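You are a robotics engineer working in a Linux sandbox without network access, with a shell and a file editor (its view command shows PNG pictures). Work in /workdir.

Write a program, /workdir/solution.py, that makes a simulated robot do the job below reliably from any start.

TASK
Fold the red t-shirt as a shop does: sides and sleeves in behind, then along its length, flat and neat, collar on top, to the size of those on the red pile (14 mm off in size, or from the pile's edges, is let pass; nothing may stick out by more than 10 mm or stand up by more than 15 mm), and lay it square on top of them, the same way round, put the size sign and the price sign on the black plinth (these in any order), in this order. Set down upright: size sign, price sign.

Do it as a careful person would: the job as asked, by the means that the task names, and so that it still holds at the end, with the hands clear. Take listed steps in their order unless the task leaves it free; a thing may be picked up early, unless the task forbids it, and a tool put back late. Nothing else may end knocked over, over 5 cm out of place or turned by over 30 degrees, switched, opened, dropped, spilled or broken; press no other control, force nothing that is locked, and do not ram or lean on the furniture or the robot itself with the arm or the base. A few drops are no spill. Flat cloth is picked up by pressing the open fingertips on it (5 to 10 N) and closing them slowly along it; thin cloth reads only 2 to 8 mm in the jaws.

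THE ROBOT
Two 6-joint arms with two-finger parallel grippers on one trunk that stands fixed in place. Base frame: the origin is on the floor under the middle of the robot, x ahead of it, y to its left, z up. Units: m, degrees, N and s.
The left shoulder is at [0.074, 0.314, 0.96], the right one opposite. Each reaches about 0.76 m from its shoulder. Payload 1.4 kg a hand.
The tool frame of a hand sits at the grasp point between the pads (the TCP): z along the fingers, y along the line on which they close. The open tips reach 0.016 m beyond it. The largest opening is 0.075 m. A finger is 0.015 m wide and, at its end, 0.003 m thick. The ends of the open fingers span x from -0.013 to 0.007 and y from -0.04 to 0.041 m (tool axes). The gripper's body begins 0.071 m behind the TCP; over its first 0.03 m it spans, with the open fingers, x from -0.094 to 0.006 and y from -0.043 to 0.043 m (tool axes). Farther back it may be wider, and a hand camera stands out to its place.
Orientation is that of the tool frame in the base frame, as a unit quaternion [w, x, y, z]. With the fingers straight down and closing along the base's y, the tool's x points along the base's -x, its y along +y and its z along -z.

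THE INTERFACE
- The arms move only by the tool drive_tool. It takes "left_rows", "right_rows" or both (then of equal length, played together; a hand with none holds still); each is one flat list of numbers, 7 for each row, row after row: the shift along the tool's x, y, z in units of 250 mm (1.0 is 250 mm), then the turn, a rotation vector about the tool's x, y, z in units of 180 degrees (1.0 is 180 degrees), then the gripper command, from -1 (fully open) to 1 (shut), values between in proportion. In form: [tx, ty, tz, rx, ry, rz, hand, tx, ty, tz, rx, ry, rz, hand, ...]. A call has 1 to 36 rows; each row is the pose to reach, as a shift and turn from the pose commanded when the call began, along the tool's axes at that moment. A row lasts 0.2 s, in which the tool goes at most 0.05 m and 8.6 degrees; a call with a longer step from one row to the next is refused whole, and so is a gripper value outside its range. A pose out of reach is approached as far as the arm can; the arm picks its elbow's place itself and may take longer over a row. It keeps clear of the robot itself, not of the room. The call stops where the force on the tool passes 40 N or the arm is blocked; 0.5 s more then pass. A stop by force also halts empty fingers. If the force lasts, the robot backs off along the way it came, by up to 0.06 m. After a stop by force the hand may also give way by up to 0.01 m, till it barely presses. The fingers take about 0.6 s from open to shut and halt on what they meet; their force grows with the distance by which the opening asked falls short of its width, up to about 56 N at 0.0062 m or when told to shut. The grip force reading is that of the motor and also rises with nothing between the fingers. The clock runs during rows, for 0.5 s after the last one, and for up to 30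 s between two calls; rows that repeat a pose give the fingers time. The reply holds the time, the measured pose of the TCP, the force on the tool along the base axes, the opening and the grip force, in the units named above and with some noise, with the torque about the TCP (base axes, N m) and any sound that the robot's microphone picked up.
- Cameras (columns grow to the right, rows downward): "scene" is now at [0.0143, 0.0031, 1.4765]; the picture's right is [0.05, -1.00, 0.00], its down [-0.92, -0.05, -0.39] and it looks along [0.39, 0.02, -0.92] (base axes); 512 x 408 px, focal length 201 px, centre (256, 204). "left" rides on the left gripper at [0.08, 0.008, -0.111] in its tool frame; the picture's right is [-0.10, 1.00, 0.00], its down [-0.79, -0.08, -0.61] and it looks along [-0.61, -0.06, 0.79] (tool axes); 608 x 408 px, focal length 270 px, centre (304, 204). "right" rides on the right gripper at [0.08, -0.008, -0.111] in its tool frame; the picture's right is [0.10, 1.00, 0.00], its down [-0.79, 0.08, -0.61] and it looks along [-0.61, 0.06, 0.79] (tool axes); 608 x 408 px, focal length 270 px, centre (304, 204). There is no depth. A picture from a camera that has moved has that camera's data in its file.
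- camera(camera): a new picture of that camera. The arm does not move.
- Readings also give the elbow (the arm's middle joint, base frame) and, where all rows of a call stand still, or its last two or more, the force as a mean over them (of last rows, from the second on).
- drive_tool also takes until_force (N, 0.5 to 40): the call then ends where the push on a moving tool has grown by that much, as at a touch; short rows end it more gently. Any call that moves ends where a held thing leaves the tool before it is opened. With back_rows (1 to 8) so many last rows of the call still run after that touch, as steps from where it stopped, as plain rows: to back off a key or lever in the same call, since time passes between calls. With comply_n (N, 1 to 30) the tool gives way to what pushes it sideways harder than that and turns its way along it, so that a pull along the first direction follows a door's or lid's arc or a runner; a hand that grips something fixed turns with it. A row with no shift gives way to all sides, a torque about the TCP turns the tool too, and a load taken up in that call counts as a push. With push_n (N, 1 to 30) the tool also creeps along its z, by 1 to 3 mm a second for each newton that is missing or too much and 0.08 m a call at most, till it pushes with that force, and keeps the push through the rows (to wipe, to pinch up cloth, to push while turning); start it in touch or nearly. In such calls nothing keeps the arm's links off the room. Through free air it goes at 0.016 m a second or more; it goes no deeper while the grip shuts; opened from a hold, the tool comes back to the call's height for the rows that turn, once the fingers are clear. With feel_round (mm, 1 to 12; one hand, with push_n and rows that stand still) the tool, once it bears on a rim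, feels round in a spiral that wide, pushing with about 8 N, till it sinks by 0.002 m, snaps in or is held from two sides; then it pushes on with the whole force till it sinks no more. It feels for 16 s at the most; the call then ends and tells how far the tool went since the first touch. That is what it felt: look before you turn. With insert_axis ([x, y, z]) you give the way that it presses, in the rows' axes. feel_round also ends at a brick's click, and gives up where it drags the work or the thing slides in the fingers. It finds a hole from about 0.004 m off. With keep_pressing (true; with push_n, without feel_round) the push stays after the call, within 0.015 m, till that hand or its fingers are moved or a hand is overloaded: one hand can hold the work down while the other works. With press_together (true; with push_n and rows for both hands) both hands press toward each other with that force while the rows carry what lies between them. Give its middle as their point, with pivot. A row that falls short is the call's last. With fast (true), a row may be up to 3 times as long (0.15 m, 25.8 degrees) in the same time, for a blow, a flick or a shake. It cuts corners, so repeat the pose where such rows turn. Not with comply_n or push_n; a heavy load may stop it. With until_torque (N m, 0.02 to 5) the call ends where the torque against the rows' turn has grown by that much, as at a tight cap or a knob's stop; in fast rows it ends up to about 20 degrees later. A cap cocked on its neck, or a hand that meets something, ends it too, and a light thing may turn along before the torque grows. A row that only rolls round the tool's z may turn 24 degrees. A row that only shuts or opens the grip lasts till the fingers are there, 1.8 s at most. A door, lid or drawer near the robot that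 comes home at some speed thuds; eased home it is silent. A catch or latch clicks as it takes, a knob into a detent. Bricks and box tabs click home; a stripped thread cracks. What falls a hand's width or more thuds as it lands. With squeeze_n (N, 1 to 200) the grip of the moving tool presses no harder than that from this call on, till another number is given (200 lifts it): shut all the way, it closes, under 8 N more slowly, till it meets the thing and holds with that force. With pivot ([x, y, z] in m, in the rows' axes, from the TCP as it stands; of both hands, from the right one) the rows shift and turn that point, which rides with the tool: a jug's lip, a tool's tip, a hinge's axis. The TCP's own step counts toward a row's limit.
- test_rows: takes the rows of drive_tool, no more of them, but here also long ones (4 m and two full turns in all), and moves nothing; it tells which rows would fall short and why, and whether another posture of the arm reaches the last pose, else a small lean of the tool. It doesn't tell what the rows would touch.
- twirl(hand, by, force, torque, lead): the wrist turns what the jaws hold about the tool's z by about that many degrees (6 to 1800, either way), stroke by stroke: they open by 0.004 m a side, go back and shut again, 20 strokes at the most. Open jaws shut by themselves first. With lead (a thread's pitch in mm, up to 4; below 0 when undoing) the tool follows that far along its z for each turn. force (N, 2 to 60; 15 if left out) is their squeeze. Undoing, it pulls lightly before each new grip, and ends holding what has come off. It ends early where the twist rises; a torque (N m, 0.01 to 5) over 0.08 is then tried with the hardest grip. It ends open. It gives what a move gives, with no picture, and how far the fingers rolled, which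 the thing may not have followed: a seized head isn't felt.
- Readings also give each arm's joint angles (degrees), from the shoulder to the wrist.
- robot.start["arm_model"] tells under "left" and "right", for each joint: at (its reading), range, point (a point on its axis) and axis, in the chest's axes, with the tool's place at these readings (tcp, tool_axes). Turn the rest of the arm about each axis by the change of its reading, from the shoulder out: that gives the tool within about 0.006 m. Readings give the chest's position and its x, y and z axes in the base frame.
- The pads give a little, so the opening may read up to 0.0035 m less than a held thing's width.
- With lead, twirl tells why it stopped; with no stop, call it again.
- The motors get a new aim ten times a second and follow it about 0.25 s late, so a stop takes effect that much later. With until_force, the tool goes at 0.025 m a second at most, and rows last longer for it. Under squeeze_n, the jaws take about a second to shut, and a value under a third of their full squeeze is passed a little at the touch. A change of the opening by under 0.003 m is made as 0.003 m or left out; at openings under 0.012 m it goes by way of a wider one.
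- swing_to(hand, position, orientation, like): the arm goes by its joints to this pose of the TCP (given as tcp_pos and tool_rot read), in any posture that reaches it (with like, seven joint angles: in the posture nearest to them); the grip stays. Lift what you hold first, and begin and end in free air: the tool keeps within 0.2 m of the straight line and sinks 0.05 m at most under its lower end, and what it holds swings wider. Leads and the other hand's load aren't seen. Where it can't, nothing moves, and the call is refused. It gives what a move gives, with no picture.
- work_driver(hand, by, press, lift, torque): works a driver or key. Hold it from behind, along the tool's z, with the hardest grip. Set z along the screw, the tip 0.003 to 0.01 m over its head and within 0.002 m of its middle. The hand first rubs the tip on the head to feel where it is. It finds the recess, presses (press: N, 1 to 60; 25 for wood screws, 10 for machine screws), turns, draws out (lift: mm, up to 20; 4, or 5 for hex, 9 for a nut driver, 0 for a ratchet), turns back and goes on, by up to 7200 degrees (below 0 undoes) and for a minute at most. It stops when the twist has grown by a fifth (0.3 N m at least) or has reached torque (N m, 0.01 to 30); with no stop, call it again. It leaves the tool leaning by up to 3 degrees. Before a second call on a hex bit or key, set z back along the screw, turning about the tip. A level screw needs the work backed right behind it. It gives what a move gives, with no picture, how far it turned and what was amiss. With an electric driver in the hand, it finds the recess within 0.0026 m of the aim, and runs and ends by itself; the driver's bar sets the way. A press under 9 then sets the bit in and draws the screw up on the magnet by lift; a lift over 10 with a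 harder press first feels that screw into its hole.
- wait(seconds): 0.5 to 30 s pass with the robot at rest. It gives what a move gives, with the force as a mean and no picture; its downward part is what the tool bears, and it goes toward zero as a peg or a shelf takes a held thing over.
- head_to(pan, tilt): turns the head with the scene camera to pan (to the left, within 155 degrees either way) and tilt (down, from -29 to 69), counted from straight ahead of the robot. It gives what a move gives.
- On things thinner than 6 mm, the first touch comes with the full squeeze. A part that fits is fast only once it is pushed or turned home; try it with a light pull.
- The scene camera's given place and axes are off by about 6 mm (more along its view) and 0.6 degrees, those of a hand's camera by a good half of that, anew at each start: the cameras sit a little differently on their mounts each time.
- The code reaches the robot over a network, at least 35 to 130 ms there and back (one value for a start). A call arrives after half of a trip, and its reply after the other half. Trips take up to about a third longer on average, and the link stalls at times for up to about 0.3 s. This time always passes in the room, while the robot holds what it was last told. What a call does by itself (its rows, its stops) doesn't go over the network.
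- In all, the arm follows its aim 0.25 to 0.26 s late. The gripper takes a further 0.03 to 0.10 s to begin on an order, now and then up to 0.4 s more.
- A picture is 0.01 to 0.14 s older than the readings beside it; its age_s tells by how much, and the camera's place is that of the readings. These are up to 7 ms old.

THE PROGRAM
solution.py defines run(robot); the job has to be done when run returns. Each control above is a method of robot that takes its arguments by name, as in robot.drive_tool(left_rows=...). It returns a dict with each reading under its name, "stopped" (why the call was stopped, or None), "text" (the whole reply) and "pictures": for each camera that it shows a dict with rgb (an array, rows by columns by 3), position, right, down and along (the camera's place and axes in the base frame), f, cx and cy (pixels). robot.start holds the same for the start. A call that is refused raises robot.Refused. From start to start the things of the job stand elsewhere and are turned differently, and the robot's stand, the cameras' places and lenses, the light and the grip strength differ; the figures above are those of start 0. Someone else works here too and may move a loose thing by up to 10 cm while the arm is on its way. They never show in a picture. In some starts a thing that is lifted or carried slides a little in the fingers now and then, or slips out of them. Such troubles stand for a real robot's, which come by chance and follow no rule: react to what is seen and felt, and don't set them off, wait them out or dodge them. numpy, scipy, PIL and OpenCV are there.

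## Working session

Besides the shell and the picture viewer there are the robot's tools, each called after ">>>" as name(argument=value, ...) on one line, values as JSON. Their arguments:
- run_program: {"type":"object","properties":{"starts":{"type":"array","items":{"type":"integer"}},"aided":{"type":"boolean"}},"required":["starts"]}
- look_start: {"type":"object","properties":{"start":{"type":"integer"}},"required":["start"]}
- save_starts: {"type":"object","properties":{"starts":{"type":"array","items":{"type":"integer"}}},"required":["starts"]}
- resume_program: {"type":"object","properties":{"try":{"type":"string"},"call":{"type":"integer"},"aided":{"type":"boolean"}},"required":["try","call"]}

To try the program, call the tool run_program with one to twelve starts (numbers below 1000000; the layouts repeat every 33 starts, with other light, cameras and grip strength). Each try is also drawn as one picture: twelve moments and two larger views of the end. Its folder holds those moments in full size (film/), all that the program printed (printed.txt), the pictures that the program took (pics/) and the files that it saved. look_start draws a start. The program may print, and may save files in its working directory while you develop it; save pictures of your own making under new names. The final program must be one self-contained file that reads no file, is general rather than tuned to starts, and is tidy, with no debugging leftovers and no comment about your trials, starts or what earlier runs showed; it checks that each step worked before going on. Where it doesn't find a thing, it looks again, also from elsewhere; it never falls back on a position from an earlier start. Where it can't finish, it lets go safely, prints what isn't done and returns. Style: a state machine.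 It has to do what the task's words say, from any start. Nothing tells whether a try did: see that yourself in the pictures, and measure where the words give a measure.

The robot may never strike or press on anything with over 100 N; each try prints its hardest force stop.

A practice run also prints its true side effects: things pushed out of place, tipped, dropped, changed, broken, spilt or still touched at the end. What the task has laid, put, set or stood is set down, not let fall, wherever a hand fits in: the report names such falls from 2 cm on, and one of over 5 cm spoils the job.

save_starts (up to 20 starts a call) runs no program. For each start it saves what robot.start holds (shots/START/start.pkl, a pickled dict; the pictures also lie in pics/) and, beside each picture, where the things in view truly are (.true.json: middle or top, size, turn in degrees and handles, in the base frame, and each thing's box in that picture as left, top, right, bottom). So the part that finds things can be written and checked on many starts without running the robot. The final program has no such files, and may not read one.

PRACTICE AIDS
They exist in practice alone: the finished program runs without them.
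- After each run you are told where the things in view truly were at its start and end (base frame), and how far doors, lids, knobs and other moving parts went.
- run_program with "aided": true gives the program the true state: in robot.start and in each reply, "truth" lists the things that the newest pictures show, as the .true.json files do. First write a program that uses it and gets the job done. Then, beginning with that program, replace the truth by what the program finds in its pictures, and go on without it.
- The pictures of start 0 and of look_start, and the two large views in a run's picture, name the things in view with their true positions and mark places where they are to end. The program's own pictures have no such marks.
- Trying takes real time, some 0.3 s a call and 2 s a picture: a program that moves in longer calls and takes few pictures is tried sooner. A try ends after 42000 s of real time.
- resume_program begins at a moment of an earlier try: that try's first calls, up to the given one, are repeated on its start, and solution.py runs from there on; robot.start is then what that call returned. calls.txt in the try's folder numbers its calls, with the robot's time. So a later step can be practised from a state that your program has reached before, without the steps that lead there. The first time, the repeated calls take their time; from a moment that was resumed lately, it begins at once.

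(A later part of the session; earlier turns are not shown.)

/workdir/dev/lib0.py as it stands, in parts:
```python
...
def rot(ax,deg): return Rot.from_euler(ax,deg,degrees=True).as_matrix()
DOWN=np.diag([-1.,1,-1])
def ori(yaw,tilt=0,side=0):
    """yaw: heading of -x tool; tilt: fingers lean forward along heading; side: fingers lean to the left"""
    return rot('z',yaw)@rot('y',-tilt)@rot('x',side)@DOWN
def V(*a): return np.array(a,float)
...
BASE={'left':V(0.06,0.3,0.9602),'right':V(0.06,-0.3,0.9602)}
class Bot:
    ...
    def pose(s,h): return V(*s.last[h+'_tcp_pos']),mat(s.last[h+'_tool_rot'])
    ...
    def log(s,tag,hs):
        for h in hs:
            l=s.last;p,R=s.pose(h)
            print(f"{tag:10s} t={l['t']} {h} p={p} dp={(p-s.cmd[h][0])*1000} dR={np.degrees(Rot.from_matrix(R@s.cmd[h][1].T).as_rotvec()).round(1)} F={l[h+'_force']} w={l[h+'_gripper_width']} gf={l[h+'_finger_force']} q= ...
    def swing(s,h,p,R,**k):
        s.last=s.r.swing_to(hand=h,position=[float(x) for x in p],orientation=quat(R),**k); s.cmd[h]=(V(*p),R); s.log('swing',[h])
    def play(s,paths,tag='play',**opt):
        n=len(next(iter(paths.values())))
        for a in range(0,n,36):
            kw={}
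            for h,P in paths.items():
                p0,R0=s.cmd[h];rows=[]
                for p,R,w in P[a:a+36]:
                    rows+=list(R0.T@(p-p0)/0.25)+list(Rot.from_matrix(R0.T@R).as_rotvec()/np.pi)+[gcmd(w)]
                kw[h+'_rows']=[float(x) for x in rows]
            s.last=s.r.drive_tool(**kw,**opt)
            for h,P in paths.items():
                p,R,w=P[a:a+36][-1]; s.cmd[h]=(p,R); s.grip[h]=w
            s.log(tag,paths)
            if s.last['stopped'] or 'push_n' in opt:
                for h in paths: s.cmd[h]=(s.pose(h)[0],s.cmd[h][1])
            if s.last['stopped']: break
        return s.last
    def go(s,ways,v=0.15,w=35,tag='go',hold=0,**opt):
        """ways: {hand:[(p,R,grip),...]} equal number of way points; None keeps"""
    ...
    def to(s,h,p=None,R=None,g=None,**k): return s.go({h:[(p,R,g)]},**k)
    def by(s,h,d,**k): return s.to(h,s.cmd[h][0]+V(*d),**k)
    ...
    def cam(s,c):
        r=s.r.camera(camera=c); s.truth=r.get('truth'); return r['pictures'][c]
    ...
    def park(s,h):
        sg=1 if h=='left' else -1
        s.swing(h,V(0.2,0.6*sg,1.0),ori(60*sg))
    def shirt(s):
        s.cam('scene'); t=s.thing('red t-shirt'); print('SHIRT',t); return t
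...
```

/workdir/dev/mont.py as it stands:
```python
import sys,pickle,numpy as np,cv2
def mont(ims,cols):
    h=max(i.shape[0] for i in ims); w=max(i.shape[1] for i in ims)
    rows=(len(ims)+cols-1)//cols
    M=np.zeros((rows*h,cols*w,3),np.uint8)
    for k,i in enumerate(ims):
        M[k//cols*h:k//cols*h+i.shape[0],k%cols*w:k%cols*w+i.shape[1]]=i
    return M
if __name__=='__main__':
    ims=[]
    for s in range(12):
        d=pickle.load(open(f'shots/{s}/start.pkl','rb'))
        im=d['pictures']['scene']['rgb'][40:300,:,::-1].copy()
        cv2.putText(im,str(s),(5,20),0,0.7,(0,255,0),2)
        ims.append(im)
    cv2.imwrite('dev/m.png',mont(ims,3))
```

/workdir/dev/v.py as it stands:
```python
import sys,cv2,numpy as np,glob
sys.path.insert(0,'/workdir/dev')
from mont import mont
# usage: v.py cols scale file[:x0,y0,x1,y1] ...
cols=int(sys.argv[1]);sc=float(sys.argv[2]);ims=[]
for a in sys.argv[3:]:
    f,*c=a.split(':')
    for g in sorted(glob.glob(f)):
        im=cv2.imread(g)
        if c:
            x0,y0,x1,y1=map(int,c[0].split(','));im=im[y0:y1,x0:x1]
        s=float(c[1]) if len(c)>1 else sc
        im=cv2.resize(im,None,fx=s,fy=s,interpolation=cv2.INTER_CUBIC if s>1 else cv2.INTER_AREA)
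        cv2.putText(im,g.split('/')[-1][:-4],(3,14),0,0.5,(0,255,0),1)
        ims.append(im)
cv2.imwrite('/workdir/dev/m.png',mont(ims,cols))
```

View /workdir/dev/m.png

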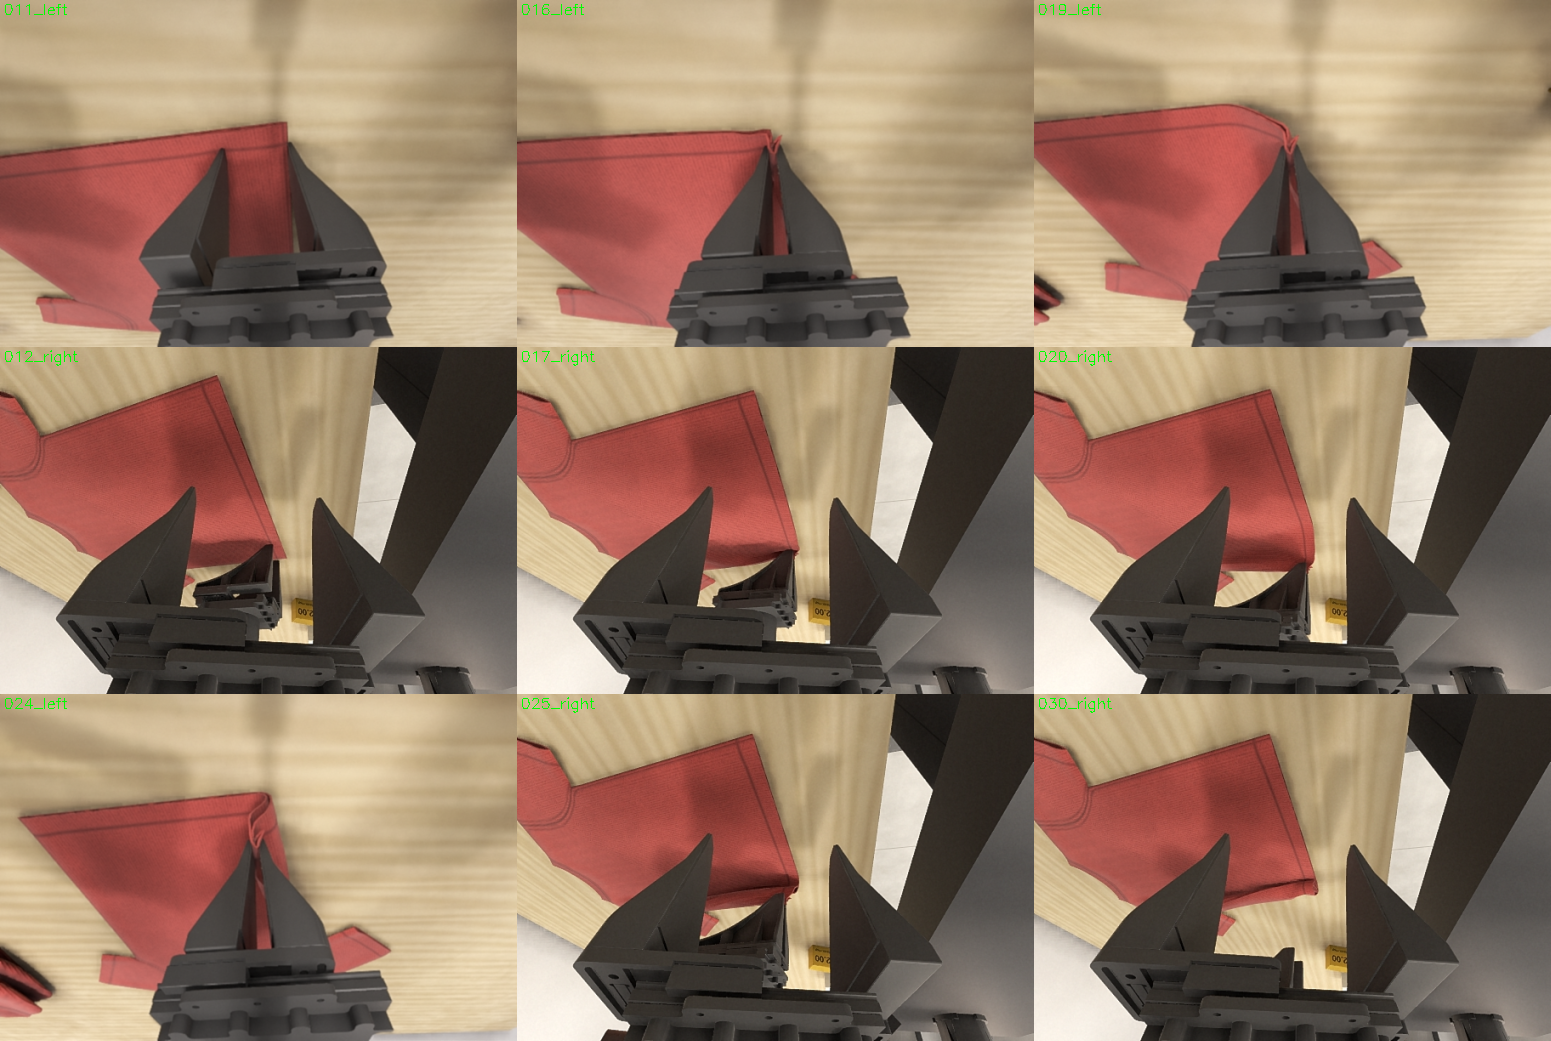

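```bash
cd /workdir; P=runs/005_start2/pics; python3 dev/v.py 2 2 $P/011_left.png:100,20,480,260 $P/016_left.png:100,20,480,260 $P/024_left.png:100,60,480,300 $P/030_right.png:100,30,480,270
```

```text
(no output)
```

View /workdir/dev/m.png

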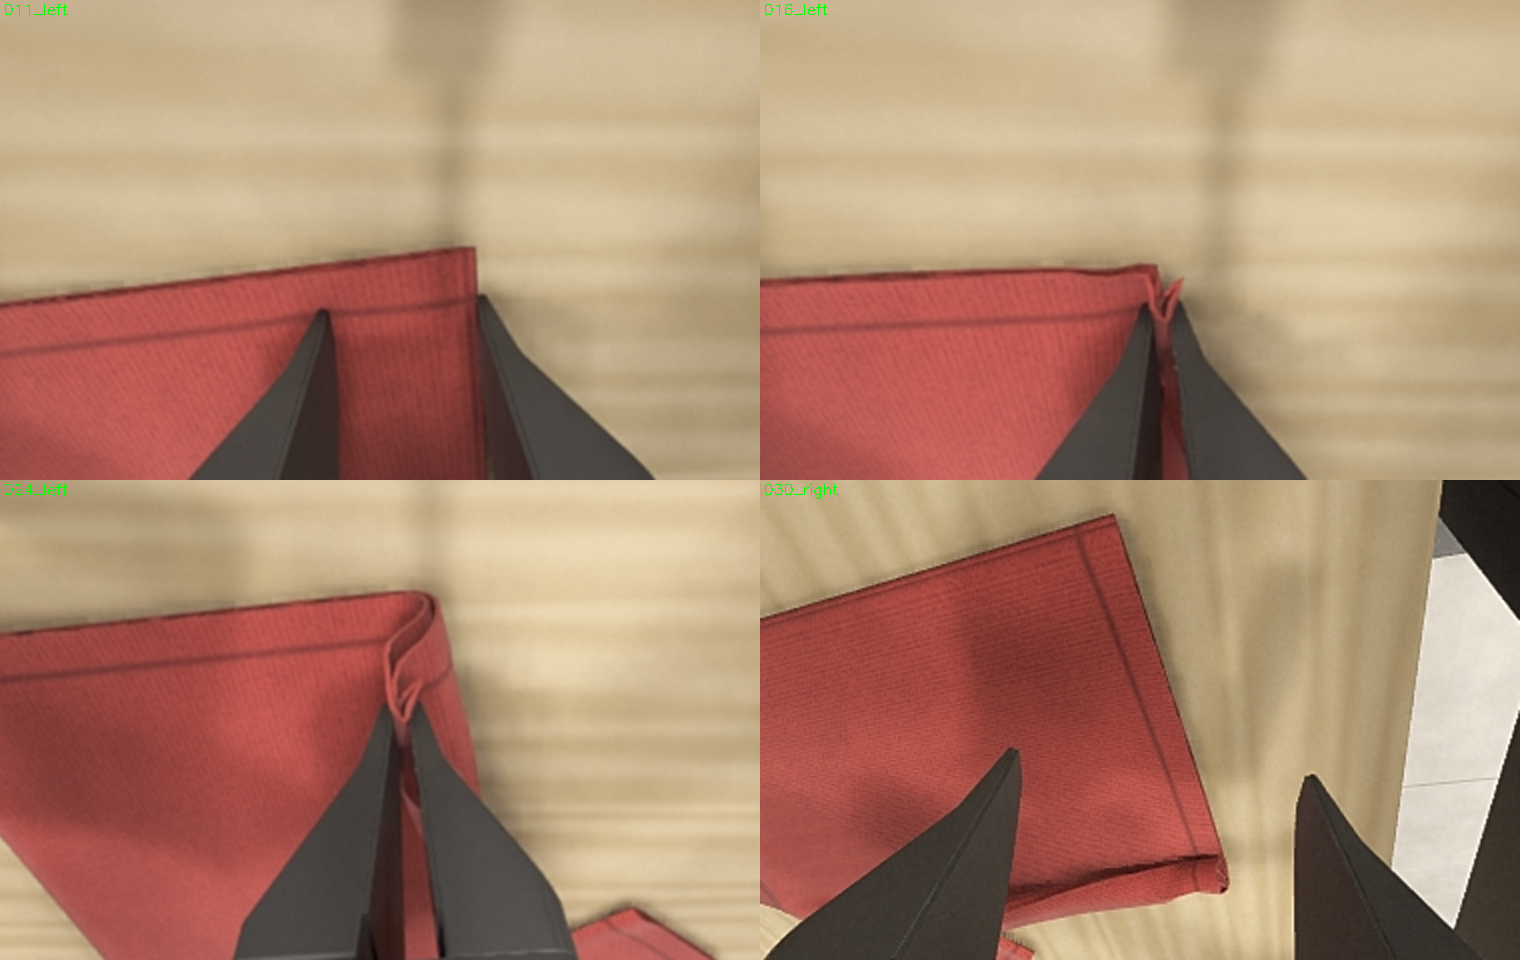

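```bash
cd /workdir; cat >> dev/lib0.py <<'E'
def ik(h,p,R):
    """joint angles (deg) or None, and the points shoulder, elbow, wrist, W"""
    W=p-0.1663*R[:,2]-0.044*R[:,0]; d=W-BASE[h]
    az=np.arctan2(d[1],d[0]); e=V(np.cos(az),np.sin(az),0); n=V(-e[1],e[0],0); up=V(0,0,1)
    z=R[:,2]; yaw=np.arcsin(np.clip(z@n,-1,1)); pa=np.arctan2(z@up,z@e)
    a=e*np.cos(pa)+up*np.sin(pa); P5=W-0.074*a
    r=(P5-BASE[h])@e-0.02; hz=P5[2]-BASE[h][2]; D=np.hypot(r,hz); L1,L2=0.264,0.2522
    c=np.clip((D*D-L1*L1-L2*L2)/(2*L1*L2),-1,1); g=np.arccos(c)
    el=np.arctan2(hz,r)+np.arctan2(L2*np.sin(g),L1+L2*np.cos(g))
    q2=90-np.degrees(el); q4=np.degrees(g)+13.76; q5=(90-q2-q4)-np.degrees(pa)
    x0=np.cross(n,a); y0=np.cross(z,x0); roll=np.degrees(np.arctan2(R[:,0]@y0,R[:,0]@x0))
    S=BASE[h]+0.02*e; E=S+L1*(e*np.cos(el)+up*np.sin(el))
    return dict(q=V(np.degrees(az),q2,q4,q5,np.degrees(yaw),roll),D=D,pts=(S,E,P5,W))
def margin(h,p,R):
    k=ik(h,p,R);q=k['q']
    return min((0.5162-k['D'])*1000,88-abs(q[3]),88-abs(q[4]),118-abs(q[5]),175-q[2],118-q[1])
def min_tilt(h,p,yaw,side=0,m=15):
    for t in range(0,56,1):
        if (0.5162-ik(h,p,ori(yaw,t,side))['D'])*1000>=m: return t
    return 55
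E
python3 - <<'E'
exec(open('/workdir/dev/lib0.py').read())
print(ik('right',V(0.2705,-0.0793,0.86),ori(75,10))['q'],[47.4, 13.2, 117.1, 40.7, 85.2, -26.9])
print(ik('left',V(0.2986,0.1237,0.8498),ori(0))['q'],[31.7, 19.9, 111.9, 48.1, 89.5, 31.7])
for x in (0.5,0.55,0.6,0.65,0.7):
    print(x,[(y,min_tilt('left',V(x,y,0.757),0),min_tilt('left',V(x,y,0.757),0,-30),min_tilt('left',V(x,y,0.757),0,20)) for y in (0.3,0.2,0.1,0,-0.05,-0.1,-0.15)])
E
```

```text
[ 47.6046  13.2803 117.0014  40.8207   4.5828 -27.0387] [47.4, 13.2, 117.1, 40.7, 85.2, -26.9]
[-31.958   19.9986 111.7049  48.2965   0.     -31.958 ] [31.7, 19.9, 111.9, 48.1, 89.5, 31.7]
0.5 [(0.3, 0, 0, 0), (0.2, 0, 0, 0), (0.1, 2, 0, 12), (0, 15, 0, 32), (-0.05, 24, 4, 47), (-0.1, 35, 12, 55), (-0.15, 51, 22, 55)]
0.55 [(0.3, 4, 7, 5), (0.2, 6, 4, 12), (0.1, 13, 5, 24), (0, 26, 12, 44), (-0.05, 35, 18, 55), (-0.1, 47, 26, 55), (-0.15, 55, 36, 55)]
0.6 [(0.3, 16, 20, 18), (0.2, 18, 17, 24), (0.1, 25, 18, 36), (0, 38, 25, 55), (-0.05, 47, 32, 55), (-0.1, 55, 41, 55), (-0.15, 55, 53, 55)]
0.65 [(0.3, 27, 33, 30), (0.2, 30, 30, 36), (0.1, 37, 32, 48), (0, 51, 40, 55), (-0.05, 55, 48, 55), (-0.1, 55, 55, 55), (-0.15, 55, 55, 55)]
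0.7 [(0.3, 40, 47, 43), (0.2, 42, 44, 50), (0.1, 51, 47, 55), (0, 55, 55, 55), (-0.05, 55, 55, 55), (-0.1, 55, 55, 55), (-0.15, 55, 55, 55)]
```

```bash
cd /workdir; cat > dev/ortho.py <<'E'
import json,cv2,numpy as np
def load(f):
    c=json.load(open(f[:-4]+'.json')); c={k:(np.array(v) if isinstance(v,list) else v) for k,v in c.items()}
    c['rgb']=cv2.imread(f)[:,:,::-1].copy(); return c
def proj(c,P):
    d=P-c['position']; z=d@c['along']
    return c['cx']+c['f']*(d@c['right'])/z, c['cy']+c['f']*(d@c['down'])/z
def ortho(c,x0,x1,y0,y1,z=0.743,res=0.001,grid=0.05):
    X,Y=np.meshgrid(np.arange(x1,x0,-res),np.arange(y1,y0,-res),indexing='ij')
    u,v=proj(c,np.stack([X,Y,np.full_like(X,z)],-1))
    im=cv2.remap(c['rgb'][:,:,::-1],(u-.5).astype('f4'),(v-.5).astype('f4'),cv2.INTER_CUBIC)
    if grid:
        for x in np.arange(np.ceil(x0/grid)*grid,x1,grid):
            r=int((x1-x)/res); cv2.putText(im,'%.2f'%x,(0,r+4),0,0.35,(255,0,0),1)
            for y in np.arange(np.ceil(y0/grid)*grid,y1,grid):
                q=int((y1-y)/res); cv2.circle(im,(q,r),1,(255,255,0),-1)
        for y in np.arange(np.ceil(y0/grid)*grid,y1,grid):
            cv2.putText(im,'%.2f'%y,(int((y1-y)/res)-14,im.shape[0]-3),0,0.35,(255,0,0),1)
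    return im
if __name__=='__main__':
    import sys,glob
    from mont import mont
    cols=int(sys.argv[1]); box=list(map(float,sys.argv[2].split(','))); ims=[]
    for a in sys.argv[3:]:
        for f in sorted(glob.glob(a)):
            im=ortho(load(f),*box); cv2.putText(im,f.split('/')[1].split('_')[1]+' '+f.split('/')[-1][:-4],(30,14),0,0.5,(0,120,0),1); ims.append(im)
    cv2.imwrite('/workdir/dev/m.png',mont(ims,cols))
E
python3 dev/ortho.py 1 0.25,0.8,-0.5,0.5,0.743,0.0007 runs/004_start0/pics/003_scene.png
```

```text
(no output)
```

View /workdir/dev/m.png

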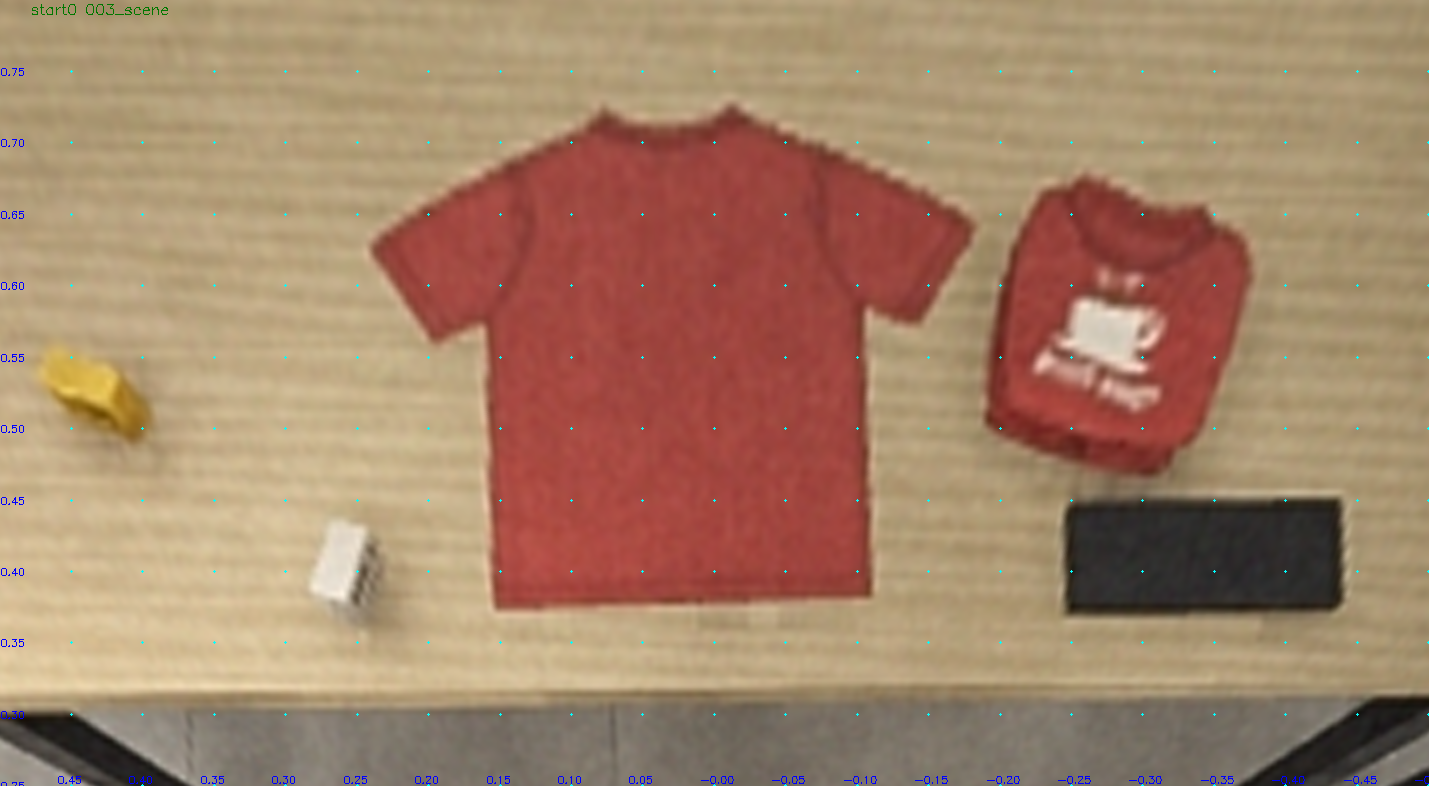

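```bash
cd /workdir; python3 - <<'E'
s=open('dev/lib0.py').read()
s=s.replace("""l['stopped'] or '')""","""'wall=%.0f'%(time.time()-T0),[x for x in l['text'].split('\\n') if not x.startswith(('left_','right_','chest','head','t:','left joints','right joints'))] or '')""")
s=s.replace("DOWN=np.diag","T0=time.time()\nDOWN=np.diag")
s=s.replace("""            if s.last['stopped'] or 'push_n' in opt:""","""            off=max(np.linalg.norm(s.pose(h)[0]-s.cmd[h][0]) for h in paths)
            if s.last['stopped'] or 'push_n' in opt or off>0.015:""")
s+='''
TZ=0.74
def tcp(tip,R): return tip-R@V(0.002,0,0.016)
class Frame:
    def __init__(s,o,yaw): s.o=V(o[0],o[1],TZ); s.yaw=yaw; s.R=rot('z',yaw)
    def __call__(s,u,v,z=0): return s.o+s.R@V(u,v,z)
def tframe(t):
    c=np.array(t['own_corners']);h=(c[0]+c[1])/2;n=np.array(t['neck'])
    return Frame(h,np.degrees(np.arctan2(n[1]-h[1],n[0]-h[0])))
def reach_ori(h,tip,yaw,side=0,m=15,t0=0):
    for t in range(t0,52,1):
        R=ori(yaw,t,side)
        if (0.5162-ik(h,tcp(tip,R),R)['D'])*1000>=m: break
    return R
def pinch(b,spec,w=0.03,push=6,shift=None):
    """spec: {hand:(tip,R)}"""
    b.go({h:[(tcp(p+V(0,0,0.015),R),R,w)] for h,(p,R) in spec.items()},tag='over')
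    for h in spec:
        b.by(h,(0,0,-0.03),v=0.02,until_force=4,tag='touch')
    n=6
    b.play({h:[(*b.cmd[h],w)]*2+[(b.cmd[h][0]+(shift[h] if shift else b.cmd[h][1][:,0]*0.0005)*i/n,b.cmd[h][1],w*(1-i/n)) for i in range(1,n+1)]+[(b.cmd[h][0]+(shift[h] if shift else b.cmd[h][1][:,0]*0.0005),b.cmd[h][1],0)]*3 for h in spec},'pinch',push_n=push)
def arc(h,F,u,v0,vf,sg,side1=0,n=8,k=0.8,zend=0.014,yaw=0):
    out=[];r=v0-vf
    for i in range(1,n+1):
        a=np.pi*i/n; tip=F(u,sg*(vf+r*np.cos(a)),0.003+k*r*np.sin(a)+zend*i/n)
        R=reach_ori(h,tip,F.yaw+yaw,side1*i/n); out.append((tcp(tip,R),R,None))
    return out
def clear(b,h):
    b.by(h,(0,0,0.07),v=0.1)
'''
open('dev/lib0.py','w').write(s)
E
cat > dev/e2.py <<'E'
def run(robot):
    b=Bot(robot)
    b.park('right'); b.park('left'); b.last=robot.head_to(pan=0,tilt=58)
    t=b.shirt(); F=tframe(t)
    var={0.473:'A',0.46:'B',0.465:'C',0.433:'D'}[t['centre'][0]]
    print('VAR',var)
    def fold(h,u,v,sg,side=0):
        w=0.03
        p=F(u,sg*(v-w/2)); R=reach_ori(h,p,F.yaw)
        b.swing(h,tcp(p+V(0,0,0.09),R),R)
        pinch(b,{h:(p,R)},w,shift={h:F.R@V(0,-sg*w/2,0)})
        b.cam(h)
        b.go({h:arc(h,F,u,v-w,0.083,sg,side)},v=0.08,tag='arc')
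        b.cam(h); b.shirt()
        b.to(h,b.cmd[h][0]+F.R@V(0,-sg*0.012,0.002),g=0.024,v=0.02,tag='open')
        clear(b,h); b.cam(h); b.park(h); b.shirt()
    if var=='A':
        fold('left',0.225,0.188,1); fold('left',0.025,0.132,1)
        fold('right',0.225,0.188,-1); fold('right',0.025,0.132,-1)
    if var=='B':
        fold('left',0.06,0.132,1); fold('left',0.225,0.188,1)
        fold('right',0.06,0.137,-1); fold('right',0.225,0.195,-1)
    if var=='C':
        fold('left',0.15,0.132,1); fold('right',0.205,0.178,-1)
    if var=='D':
        for sg,hs,hh in ((1,'left','right'),(-1,'right','left')):
            w=0.03
            ps=F(0.225,sg*(0.188-w/2)); Rs=reach_ori(hs,ps,F.yaw)
            ph=F(0.025,sg*(0.132-w/2)); Rh=reach_ori(hh,ph,F.yaw+15*sg)
            b.swing(hs,tcp(ps+V(0,0,0.06),Rs),Rs); b.swing(hh,tcp(ph+V(0,0,0.06),Rh),Rh)
            pinch(b,{hs:(ps,Rs),hh:(ph,Rh)},w,shift={h:F.R@V(0,-sg*w/2,0) for h in (hs,hh)})
            b.cam(hs);b.cam(hh);b.shirt()
            b.go({hs:arc(hs,F,0.225,0.188-w,0.083,sg),hh:arc(hh,F,0.025,0.132-w,0.083,sg,side1=30*sg,yaw=15*sg,k=1)},v=0.08,tag='arc')
            b.cam(hs);b.cam(hh);b.shirt()
            b.go({h:[(b.cmd[h][0]+F.R@V(0,-sg*0.012,0.002),None,0.024)] for h in (hs,hh)},v=0.02,tag='open')
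            b.go({h:[(b.cmd[h][0]+V(0,0,0.06),None,None)] for h in (hs,hh)})
            b.cam(hs);b.cam(hh)
            b.park(hh);b.park(hs);b.shirt()
E
cat dev/lib0.py dev/e2.py > solution.py
```

```text
(no output)
```

>>> run_program(starts=[2,10,15,29], aided=true)

```text
start 2: the program crashed; ended at 49 s after 42 calls; force stops 0; side effects: none; picture: runs/006_start2/film.png
truly, at the start (base frame, m): red t-shirt middle [0.473, 0.026, 0.742], its own corners (two of the hem, then the upper outer ends) [[0.303, -0.124, 0.742], [0.279, 0.144, 0.745], [0.541, 0.242, 0.743], [0.579, -0.174, 0.743]], the middle of its top edge [0.633, 0.041, 0.742], 100% lying open; size sign middle [0.25, 0.457, 0.761], turned -86.0 degrees; black plinth top [0.265, -0.34, 0.755], turned -90.0 degrees; price sign middle [0.262, 0.312, 0.761], turned 153.0 degrees; folded red t-shirt middle [0.518, -0.334, 0.77], turned -97.0 degrees; folded red t-shirt middle [0.515, -0.337, 0.75], turned -99.0 degrees
truly, at the end (base frame, m): red t-shirt middle [0.476, 0.008, 0.745], its own corners (two of the hem, then the upper outer ends) [[0.309, -0.119, 0.742], [0.297, 0.044, 0.746], [0.555, 0.064, 0.763], [0.578, -0.162, 0.742]], the middle of its top edge [0.631, 0.052, 0.742], 77% lying open; size sign middle [0.25, 0.457, 0.761], turned -86.0 degrees; price sign middle [0.262, 0.312, 0.761], turned 153.0 degrees; folded red t-shirt middle [0.515, -0.337, 0.75], turned -99.0 degrees; folded red t-shirt middle [0.518, -0.334, 0.77], turned -97.0 degrees
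dR=[ 0.1  0.1 -0.1] F=[-2.0, -0.5, -0.2] w=0.03 gf=0.1 q=[17.7, 70.8, 0.0, 40.5, 63.8, 91.0, 12.6] wall=145 ["stopped in row 2 (right hand): the force on the tool changed by as much as was asked; the commanded pose now lies on the row's line, as far along as the tool got"]
pinch      t=42.0 right p=[ 0.5315 -0.1317  0.7572] dp=[  1.1541  -4.3388 -13.6   ] dR=[-0.9  0.   0.4] F=[-1.7, -2.6, 8.3] w=0.0 gf=0.2 q=[19.1, 74.0, 0.0, 37.0, 64.4, 92.0, 13.4] wall=165 
arc        t=45.8 right p=[0.5118 0.0262 0.7685] dp=[-0.1526  4.2049 -4.154 ] dR=[0.  0.2 0.2] F=[0.3, -0.8, 1.3] w=0.0 gf=0.1 q=[36.8, 70.8, 0.0, 41.3, 49.9, 100.6, 29.7] wall=178 
SHIRT {'name': 'red t-shirt', 'centre': [0.476, 0.008, 0.745], 'corners': [[0.309, -0.119, 0.742], [0.578, -0.162, 0.742], [0.625, 0.114, 0.745], [0.286, 0.075, 0.743]], 'top_z': 0.772, 'own_corners': [[0.309, -0.119, 0.742], [0.297, 0.044, 0.746], [0.555, 0.062, 0.764], [0.578, -0.162, 0.742]], 'lies_open': 0.77, 'neck': [0.631, 0.052, 0.742]}
open       t=47.3 right p=[0.511  0.0385 0.7681] dp=[ 0.1307  4.5539 -6.554 ] dR=[0.1 0.  0.3] F=[-11.0, -8.7, 2.1] w=0.0238 gf=0.1 q=[37.8, 73.8, 0.0, 35.4, 52.7, 100.9, 30.7] wall=190 
go         t=48.7 right p=[0.5101 0.0372 0.8405] dp=[-0.7693  3.2539 -4.154 ] dR=[ 0.5 -0.3  0.3] F=[-2.6, -1.8, 2.1] w=0.0238 gf=0.0 q=[37.8, 75.0, 0.0, 16.5, 69.9, 100.9, 30.6] wall=197 
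Traceback (most recent call last):
  File "solution.py", line 148, in run
    fold('right',0.225,0.188,-1); fold('right',0.025,0.132,-1)
    ~~~~^^^^^^^^^^^^^^^^^^^^^^^^
  File "solution.py", line 145, in fold
    clear(b,h); b.cam(h); b.park(h); b.shirt()
                          ~~~~~~^^^
  File "solution.py", line 76, in park
    s.swing(h,V(0.2,0.6*sg,1.0),ori(60*sg))
    ~~~~~~~^^^^^^^^^^^^^^^^^^^^^^^^^^^^^^^^
  File "solution.py", line 29, in swing
    s.last=s.r.swing_to(hand=h,position=[float(x) for x in p],orientation=quat(R),**k); s.cmd[h]=(V(*p),R); s.log('swing',[h])
           ~~~~~~~~~~~~^^^^^^^^^^^^^^^^^^^^^^^^^^^^^^^^^^^^^^^^^^^^^^^^^^^^^^^^^^^^^^^
Refused: it found no way there; nothing moved

start 10: the program ran to its end; ended at 63 s after 56 calls; force stops 0; side effects: none; picture: runs/006_start10/film.png
truly, at the start (base frame, m): red t-shirt middle [0.46, 0.024, 0.742], its own corners (two of the hem, then the upper outer ends) [[0.278, -0.111, 0.742], [0.277, 0.158, 0.745], [0.547, 0.233, 0.743], [0.548, -0.185, 0.743]], the middle of its top edge [0.62, 0.024, 0.742], 100% lying open; size sign middle [0.38, 0.393, 0.761], turned 164.0 degrees; black plinth top [0.315, -0.44, 0.755], turned -90.0 degrees; price sign middle [0.589, 0.198, 0.761], turned -84.0 degrees; folded red t-shirt middle [0.563, -0.399, 0.77], turned -111.0 degrees; folded red t-shirt middle [0.561, -0.4, 0.75], turned -114.0 degrees
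truly, at the end (base frame, m): red t-shirt middle [0.452, 0.026, 0.744], its own corners (two of the hem, then the upper outer ends) [[0.282, -0.029, 0.758], [0.272, 0.148, 0.744], [0.538, 0.228, 0.743], [0.513, -0.165, 0.742]], the middle of its top edge [0.612, 0.019, 0.742], 92% lying open; size sign middle [0.38, 0.393, 0.761], turned 164.0 degrees; black plinth top [0.315, -0.44, 0.755], turned -90.0 degrees; price sign middle [0.589, 0.198, 0.761], turned -84.0 degrees
ight p=[ 0.5069 -0.1559  0.847 ] dp=[2.1375 0.2684 1.    ] dR=[ 0.2 -0.5  0.1] F=[10.2, 3.3, -0.7] w=0.0238 gf=0.0 q=[16.3, 64.3, 0.0, 36.5, 78.8, 89.9, 16.2] wall=171 
over       t=50.6 right p=[ 0.5056 -0.1567  0.7718] dp=[ 0.8375 -0.5316  0.8   ] dR=[ 0.2 -0.2  0. ] F=[1.4, 0.3, 0.8] w=0.0298 gf=0.1 q=[16.3, 66.6, 0.0, 49.2, 63.9, 89.9, 16.1] wall=172 
touch      t=51.8 right p=[ 0.5046 -0.1565  0.7665] dp=[-0.1625 -0.3316 25.5   ] dR=[ 0.1 -0.1  0.1] F=[-1.4, -1.3, -0.3] w=0.0298 gf=0.1 q=[16.4, 67.0, 0.0, 49.6, 63.3, 89.9, 16.2] wall=176 ["stopped in row 3 (right hand): the force on the tool changed by as much as was asked; the commanded pose now lies on the row's line, as far along as the tool got"]
pinch      t=54.5 right p=[ 0.5034 -0.147   0.759 ] dp=[-1.1781 -5.5    -7.5   ] dR=[-1.1  0.3  0.4] F=[-1.4, -2.5, 8.6] w=0.0 gf=8.4 q=[17.8, 69.4, 0.0, 46.7, 64.6, 90.9, 17.4] wall=195 
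arc        t=58.5 right p=[0.5008 0.0276 0.7688] dp=[ 1.6168  4.7764 -3.9794] dR=[0.2 0.4 0.4] F=[-5.5, -4.3, 1.5] w=0.0 gf=8.4 q=[37.3, 71.3, 0.0, 40.0, 53.5, 100.9, 35.4] wall=204 
SHIRT {'name': 'red t-shirt', 'centre': [0.452, 0.026, 0.744], 'corners': [[0.504, -0.17, 0.742], [0.624, -0.028, 0.742], [0.529, 0.234, 0.743], [0.272, 0.148, 0.744]], 'top_z': 0.768, 'own_corners': [[0.282, -0.029, 0.758], [0.272, 0.148, 0.744], [0.538, 0.228, 0.743], [0.513, -0.165, 0.742]], 'lies_open': 0.92, 'neck': [0.612, 0.019, 0.742]}
open       t=60.2 right p=[0.5004 0.0397 0.7678] dp=[ 1.2343  4.8764 -6.9794] dR=[-0.1  0.1  0. ] F=[11.1, 7.2, -3.3] w=0.0238 gf=0.1 q=[38.4, 75.6, 0.0, 31.5, 57.9, 101.7, 36.8] wall=206 
go         t=61.4 right p=[0.5004 0.0406 0.8129] dp=[  1.2343   5.7764 -31.8794] dR=[ 0.1 -0.2 -0.1] F=[-4.3, -4.0, 1.1] w=0.0238 gf=0.1 q=[38.5, 76.4, 0.0, 19.6, 68.6, 101.8, 36.9] wall=208 ["right hand out of reach, approached as far as the arm can: row 3 (row 3: the arm can't take that pose from this posture; short by 0.009 m and 0.0 degrees)"]
swing      t=63.3 right p=[ 0.1996 -0.6003  0.9988] dp=[-0.4 -0.3 -1.2] dR=[-0.4 -0.  -0.3] F=[-1.6, 3.4, -2.6] w=0.0238 gf=0.0 q=[-64.4, 23.2, 0.0, 72.2, 84.2, 90.1, -4.1] wall=210 
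SHIRT {'name': 'red t-shirt', 'centre': [0.452, 0.026, 0.744], 'corners': [[0.504, -0.17, 0.742], [0.624, -0.028, 0.742], [0.529, 0.234, 0.743], [0.272, 0.148, 0.744]], 'top_z': 0.768, 'own_corners': [[0.282, -0.029, 0.758], [0.272, 0.148, 0.744], [0.538, 0.228, 0.743], [0.513, -0.165, 0.742]], 'lies_open': 0.92, 'neck': [0.612, 0.019, 0.742]}

start 15: the program ran to its end; ended at 35 s after 30 calls; force stops 0; side effects: none; picture: runs/006_start15/film.png
truly, at the start (base frame, m): red t-shirt middle [0.465, 0.016, 0.742], its own corners (two of the hem, then the upper outer ends) [[0.294, -0.133, 0.742], [0.272, 0.136, 0.745], [0.535, 0.232, 0.743], [0.569, -0.185, 0.743]], the middle of its top edge [0.625, 0.029, 0.742], 100% lying open; size sign middle [0.387, 0.221, 0.761], turned -12.0 degrees; black plinth top [0.315, -0.34, 0.755], turned -90.0 degrees; price sign middle [0.313, 0.262, 0.761], turned 66.0 degrees; folded red t-shirt middle [0.455, -0.413, 0.77], turned -98.0 degrees
truly, at the end (base frame, m): red t-shirt middle [0.459, 0.03, 0.747], its own corners (two of the hem, then the upper outer ends) [[0.286, -0.049, 0.747], [0.307, 0.138, 0.746], [0.485, 0.197, 0.742], [0.527, -0.029, 0.766]], the middle of its top edge [0.618, 0.03, 0.742], 68% lying open; size sign middle [0.387, 0.221, 0.761], turned -12.0 degrees; black plinth top [0.315, -0.34, 0.755], turned -90.0 degrees; price sign middle [0.313, 0.262, 0.761], turned 66.0 degrees; folded red t-shirt middle [0.455, -0.413, 0.77], turned -98.0 degrees; folded red t-shirt middle [0.452, -0.416, 0.75], turned -101.0 degrees
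ight p=[ 0.5024 -0.1443  0.8464] dp=[0.0014 0.0844 0.4   ] dR=[ 0.1 -0.1  0.1] F=[-12.1, -3.4, -1.7] w=0.0752 gf=0.1 q=[18.1, 65.0, 0.0, 35.3, 79.6, 89.9, 13.4] wall=86 
over       t=22.1 right p=[ 0.5029 -0.1439  0.7733] dp=[0.5014 0.4844 2.3   ] dR=[ 0.2 -0.3  0.2] F=[7.8, 2.2, 0.3] w=0.0304 gf=0.0 q=[18.2, 67.1, 0.0, 47.7, 64.8, 89.9, 13.4] wall=87 
touch      t=23.6 right p=[ 0.5018 -0.1439  0.7618] dp=[-0.5986  0.4844 20.8   ] dR=[ 0.1 -0.1  0.2] F=[-0.7, -0.7, -1.2] w=0.0304 gf=0.0 q=[18.2, 68.1, 0.0, 48.5, 63.2, 89.9, 13.4] wall=94 ["stopped in row 5 (right hand): the force on the tool changed by as much as was asked; the commanded pose now lies on the row's line, as far along as the tool got"]
pinch      t=26.3 right p=[ 0.5    -0.1364  0.7577] dp=[-0.5977 -7.4517 -4.1   ] dR=[-1.6  0.1  0.6] F=[-2.3, -3.4, 9.0] w=0.0032 gf=15.7 q=[19.6, 69.8, 0.0, 46.1, 64.6, 91.5, 14.5] wall=120 
arc        t=30.1 right p=[0.4876 0.0062 0.7658] dp=[ 0.1827  6.321  -7.2662] dR=[-0.3  0.3 -0. ] F=[-3.5, -3.6, 0.5] w=0.0032 gf=16.4 q=[35.1, 72.1, 0.0, 38.7, 59.2, 96.1, 30.0] wall=159 
SHIRT {'name': 'red t-shirt', 'centre': [0.459, 0.03, 0.747], 'corners': [[0.288, -0.07, 0.752], [0.621, -0.041, 0.746], [0.565, 0.144, 0.741], [0.307, 0.138, 0.746]], 'top_z': 0.771, 'own_corners': [[0.286, -0.049, 0.747], [0.307, 0.138, 0.746], [0.485, 0.197, 0.742], [0.527, -0.037, 0.762]], 'lies_open': 0.68, 'neck': [0.618, 0.03, 0.742]}
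open       t=31.6 right p=[0.4883 0.0182 0.7695] dp=[ 1.8445  6.3596 -5.5662] dR=[-0.1  0.2  0.4] F=[-4.8, -3.8, -0.3] w=0.0236 gf=0.1 q=[36.1, 76.4, 0.0, 29.3, 64.3, 96.1, 30.6] wall=171 
go         t=33.0 right p=[0.4833 0.0159 0.8266] dp=[ -3.1555   4.0596 -18.4662] dR=[-0.2  0.4  0.2] F=[2.1, 1.1, -3.6] w=0.0236 gf=0.0 q=[36.2, 76.4, 0.0, 16.0, 77.7, 96.2, 30.9] wall=176 ["right hand out of reach, approached as far as the arm can: row 4 (row 4: the arm can't take that pose from this posture; short by 0.01 m and 0.0 degrees)"]
swing      t=35.0 right p=[ 0.199  -0.6001  0.9976] dp=[-1.  -0.1 -2.4] dR=[-0.1  0.6 -0. ] F=[0.8, -0.2, -3.0] w=0.0236 gf=0.1 q=[-64.3, 23.6, 0.0, 72.0, 84.6, 90.5, -4.3] wall=178 
SHIRT {'name': 'red t-shirt', 'centre': [0.459, 0.03, 0.747], 'corners': [[0.288, -0.071, 0.751], [0.621, -0.041, 0.744], [0.565, 0.144, 0.741], [0.307, 0.138, 0.746]], 'top_z': 0.771, 'own_corners': [[0.286, -0.049, 0.747], [0.307, 0.138, 0.746], [0.485, 0.197, 0.742], [0.527, -0.029, 0.766]], 'lies_open': 0.68, 'neck': [0.618, 0.03, 0.742]}

start 29: the program ran to its end; ended at 42 s after 44 calls; force stops 0; side effects: none; picture: runs/006_start29/film.png
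truly, at the start (base frame, m): red t-shirt middle [0.433, 0.02, 0.742], its own corners (two of the hem, then the upper outer ends) [[0.256, -0.122, 0.742], [0.245, 0.147, 0.745], [0.511, 0.233, 0.743], [0.529, -0.185, 0.743]], the middle of its top edge [0.593, 0.027, 0.742], 100% lying open; size sign middle [0.266, 0.311, 0.761], turned 3.0 degrees; black plinth top [0.265, -0.39, 0.755], turned -90.0 degrees; price sign middle [0.389, 0.278, 0.761], turned 78.0 degrees; folded red t-shirt middle [0.46, -0.439, 0.77], turned -112.0 degrees; folded red t-shirt middle [0.457, -0.44, 0.75], turned -114.0 degrees
truly, at the end (base frame, m): red t-shirt middle [0.425, 0.02, 0.743], its own corners (two of the hem, then the upper outer ends) [[0.251, -0.083, 0.742], [0.241, 0.121, 0.746], [0.497, 0.229, 0.743], [0.508, -0.18, 0.742]], the middle of its top edge [0.586, 0.026, 0.742], 97% lying open; size sign middle [0.266, 0.311, 0.761], turned 3.0 degrees; black plinth top [0.265, -0.39, 0.755], turned -90.0 degrees; price sign middle [0.389, 0.278, 0.761], turned 78.0 degrees; folded red t-shirt middle [0.46, -0.439, 0.77], turned -112.0 degrees; folded red t-shirt middle [0.457, -0.44, 0.75], turned -114.0 degrees
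 the arm would meet the other arm; short by 0.008 m and 0.0 degrees)']
SHIRT {'name': 'red t-shirt', 'centre': [0.426, 0.018, 0.743], 'corners': [[0.506, -0.188, 0.743], [0.603, -0.019, 0.742], [0.486, 0.236, 0.743], [0.241, 0.121, 0.746]], 'top_z': 0.762, 'own_corners': [[0.258, -0.088, 0.751], [0.241, 0.121, 0.746], [0.496, 0.229, 0.743], [0.516, -0.182, 0.743]], 'lies_open': 0.99, 'neck': [0.586, 0.027, 0.742]}
open       t=36.2 right p=[ 0.4855 -0.1186  0.7729] dp=[1.2076 0.1107 3.5   ] dR=[-0.7 10.5  0.4] F=[-6.5, -2.3, 0.4] w=0.0239 gf=0.0 q=[21.5, 64.4, 0.0, 53.2, 62.1, 90.4, 18.6] wall=147 
open       t=36.2 left p=[ 0.2809 -0.0674  0.7684] dp=[0.8076 3.2107 3.3   ] dR=[25.5 -5.5  0. ] F=[1.4, -2.4, -1.0] w=0.0244 gf=0.1 q=[53.9, 51.4, 0.0, 80.0, 46.2, 87.0, 41.5] wall=147 
go         t=37.3 right p=[ 0.4946 -0.1175  0.8212] dp=[10.3076  1.2107 -8.2   ] dR=[-0.8 10.4  0.9] F=[11.5, 3.3, -0.7] w=0.0239 gf=0.0 q=[21.3, 65.1, 0.0, 40.7, 73.8, 90.4, 18.0] wall=155 ['left hand out of reach, approached as far as the arm can: row 2 (row 2: the arm would meet the other arm; short by 0.016 m and 0.0 degrees)', 'right hand out of reach, approached as far as the arm can: row 2 (row 2: the arm would meet the other arm; short by 0.01 m and 0.0 degrees)']
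go         t=37.3 left p=[ 0.2795 -0.0864  0.8098] dp=[ -0.5924 -15.7893 -15.3   ] dR=[25.6 -5.5 -0.2] F=[-4.3, 6.1, 1.1] w=0.0244 gf=0.1 q=[55.4, 50.8, 0.0, 70.9, 55.8, 87.0, 42.7] wall=155 ['left hand out of reach, approached as far as the arm can: row 2 (row 2: the arm would meet the other arm; short by 0.016 m and 0.0 degrees)', 'right hand out of reach, approached as far as the arm can: row 2 (row 2: the arm would meet the other arm; short by 0.01 m and 0.0 degrees)']
swing      t=39.7 left p=[0.2003 0.6014 0.9997] dp=[ 0.3  1.4 -0.3] dR=[ 0.1  0.1 -0.4] F=[1.8, 4.6, 1.7] w=0.0244 gf=0.0 q=[-64.3, 23.7, 0.0, 71.2, 84.9, 90.1, -4.7] wall=157 ['the left forearm leant on something, up to 8 N']
swing      t=41.5 right p=[ 0.2001 -0.6018  1.0011] dp=[ 0.1 -1.8  1.1] dR=[-0.6 -0.2 -0.1] F=[3.9, -4.4, 2.3] w=0.0239 gf=0.1 q=[-64.4, 23.4, 0.0, 71.3, 84.7, 90.2, -4.3] wall=158 
SHIRT {'name': 'red t-shirt', 'centre': [0.425, 0.02, 0.743], 'corners': [[0.498, -0.186, 0.743], [0.601, -0.02, 0.742], [0.487, 0.236, 0.743], [0.241, 0.121, 0.746]], 'top_z': 0.77, 'own_corners': [[0.251, -0.083, 0.742], [0.241, 0.121, 0.746], [0.497, 0.229, 0.743], [0.508, -0.18, 0.742]], 'lies_open': 0.97, 'neck': [0.586, 0.026, 0.742]}
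```

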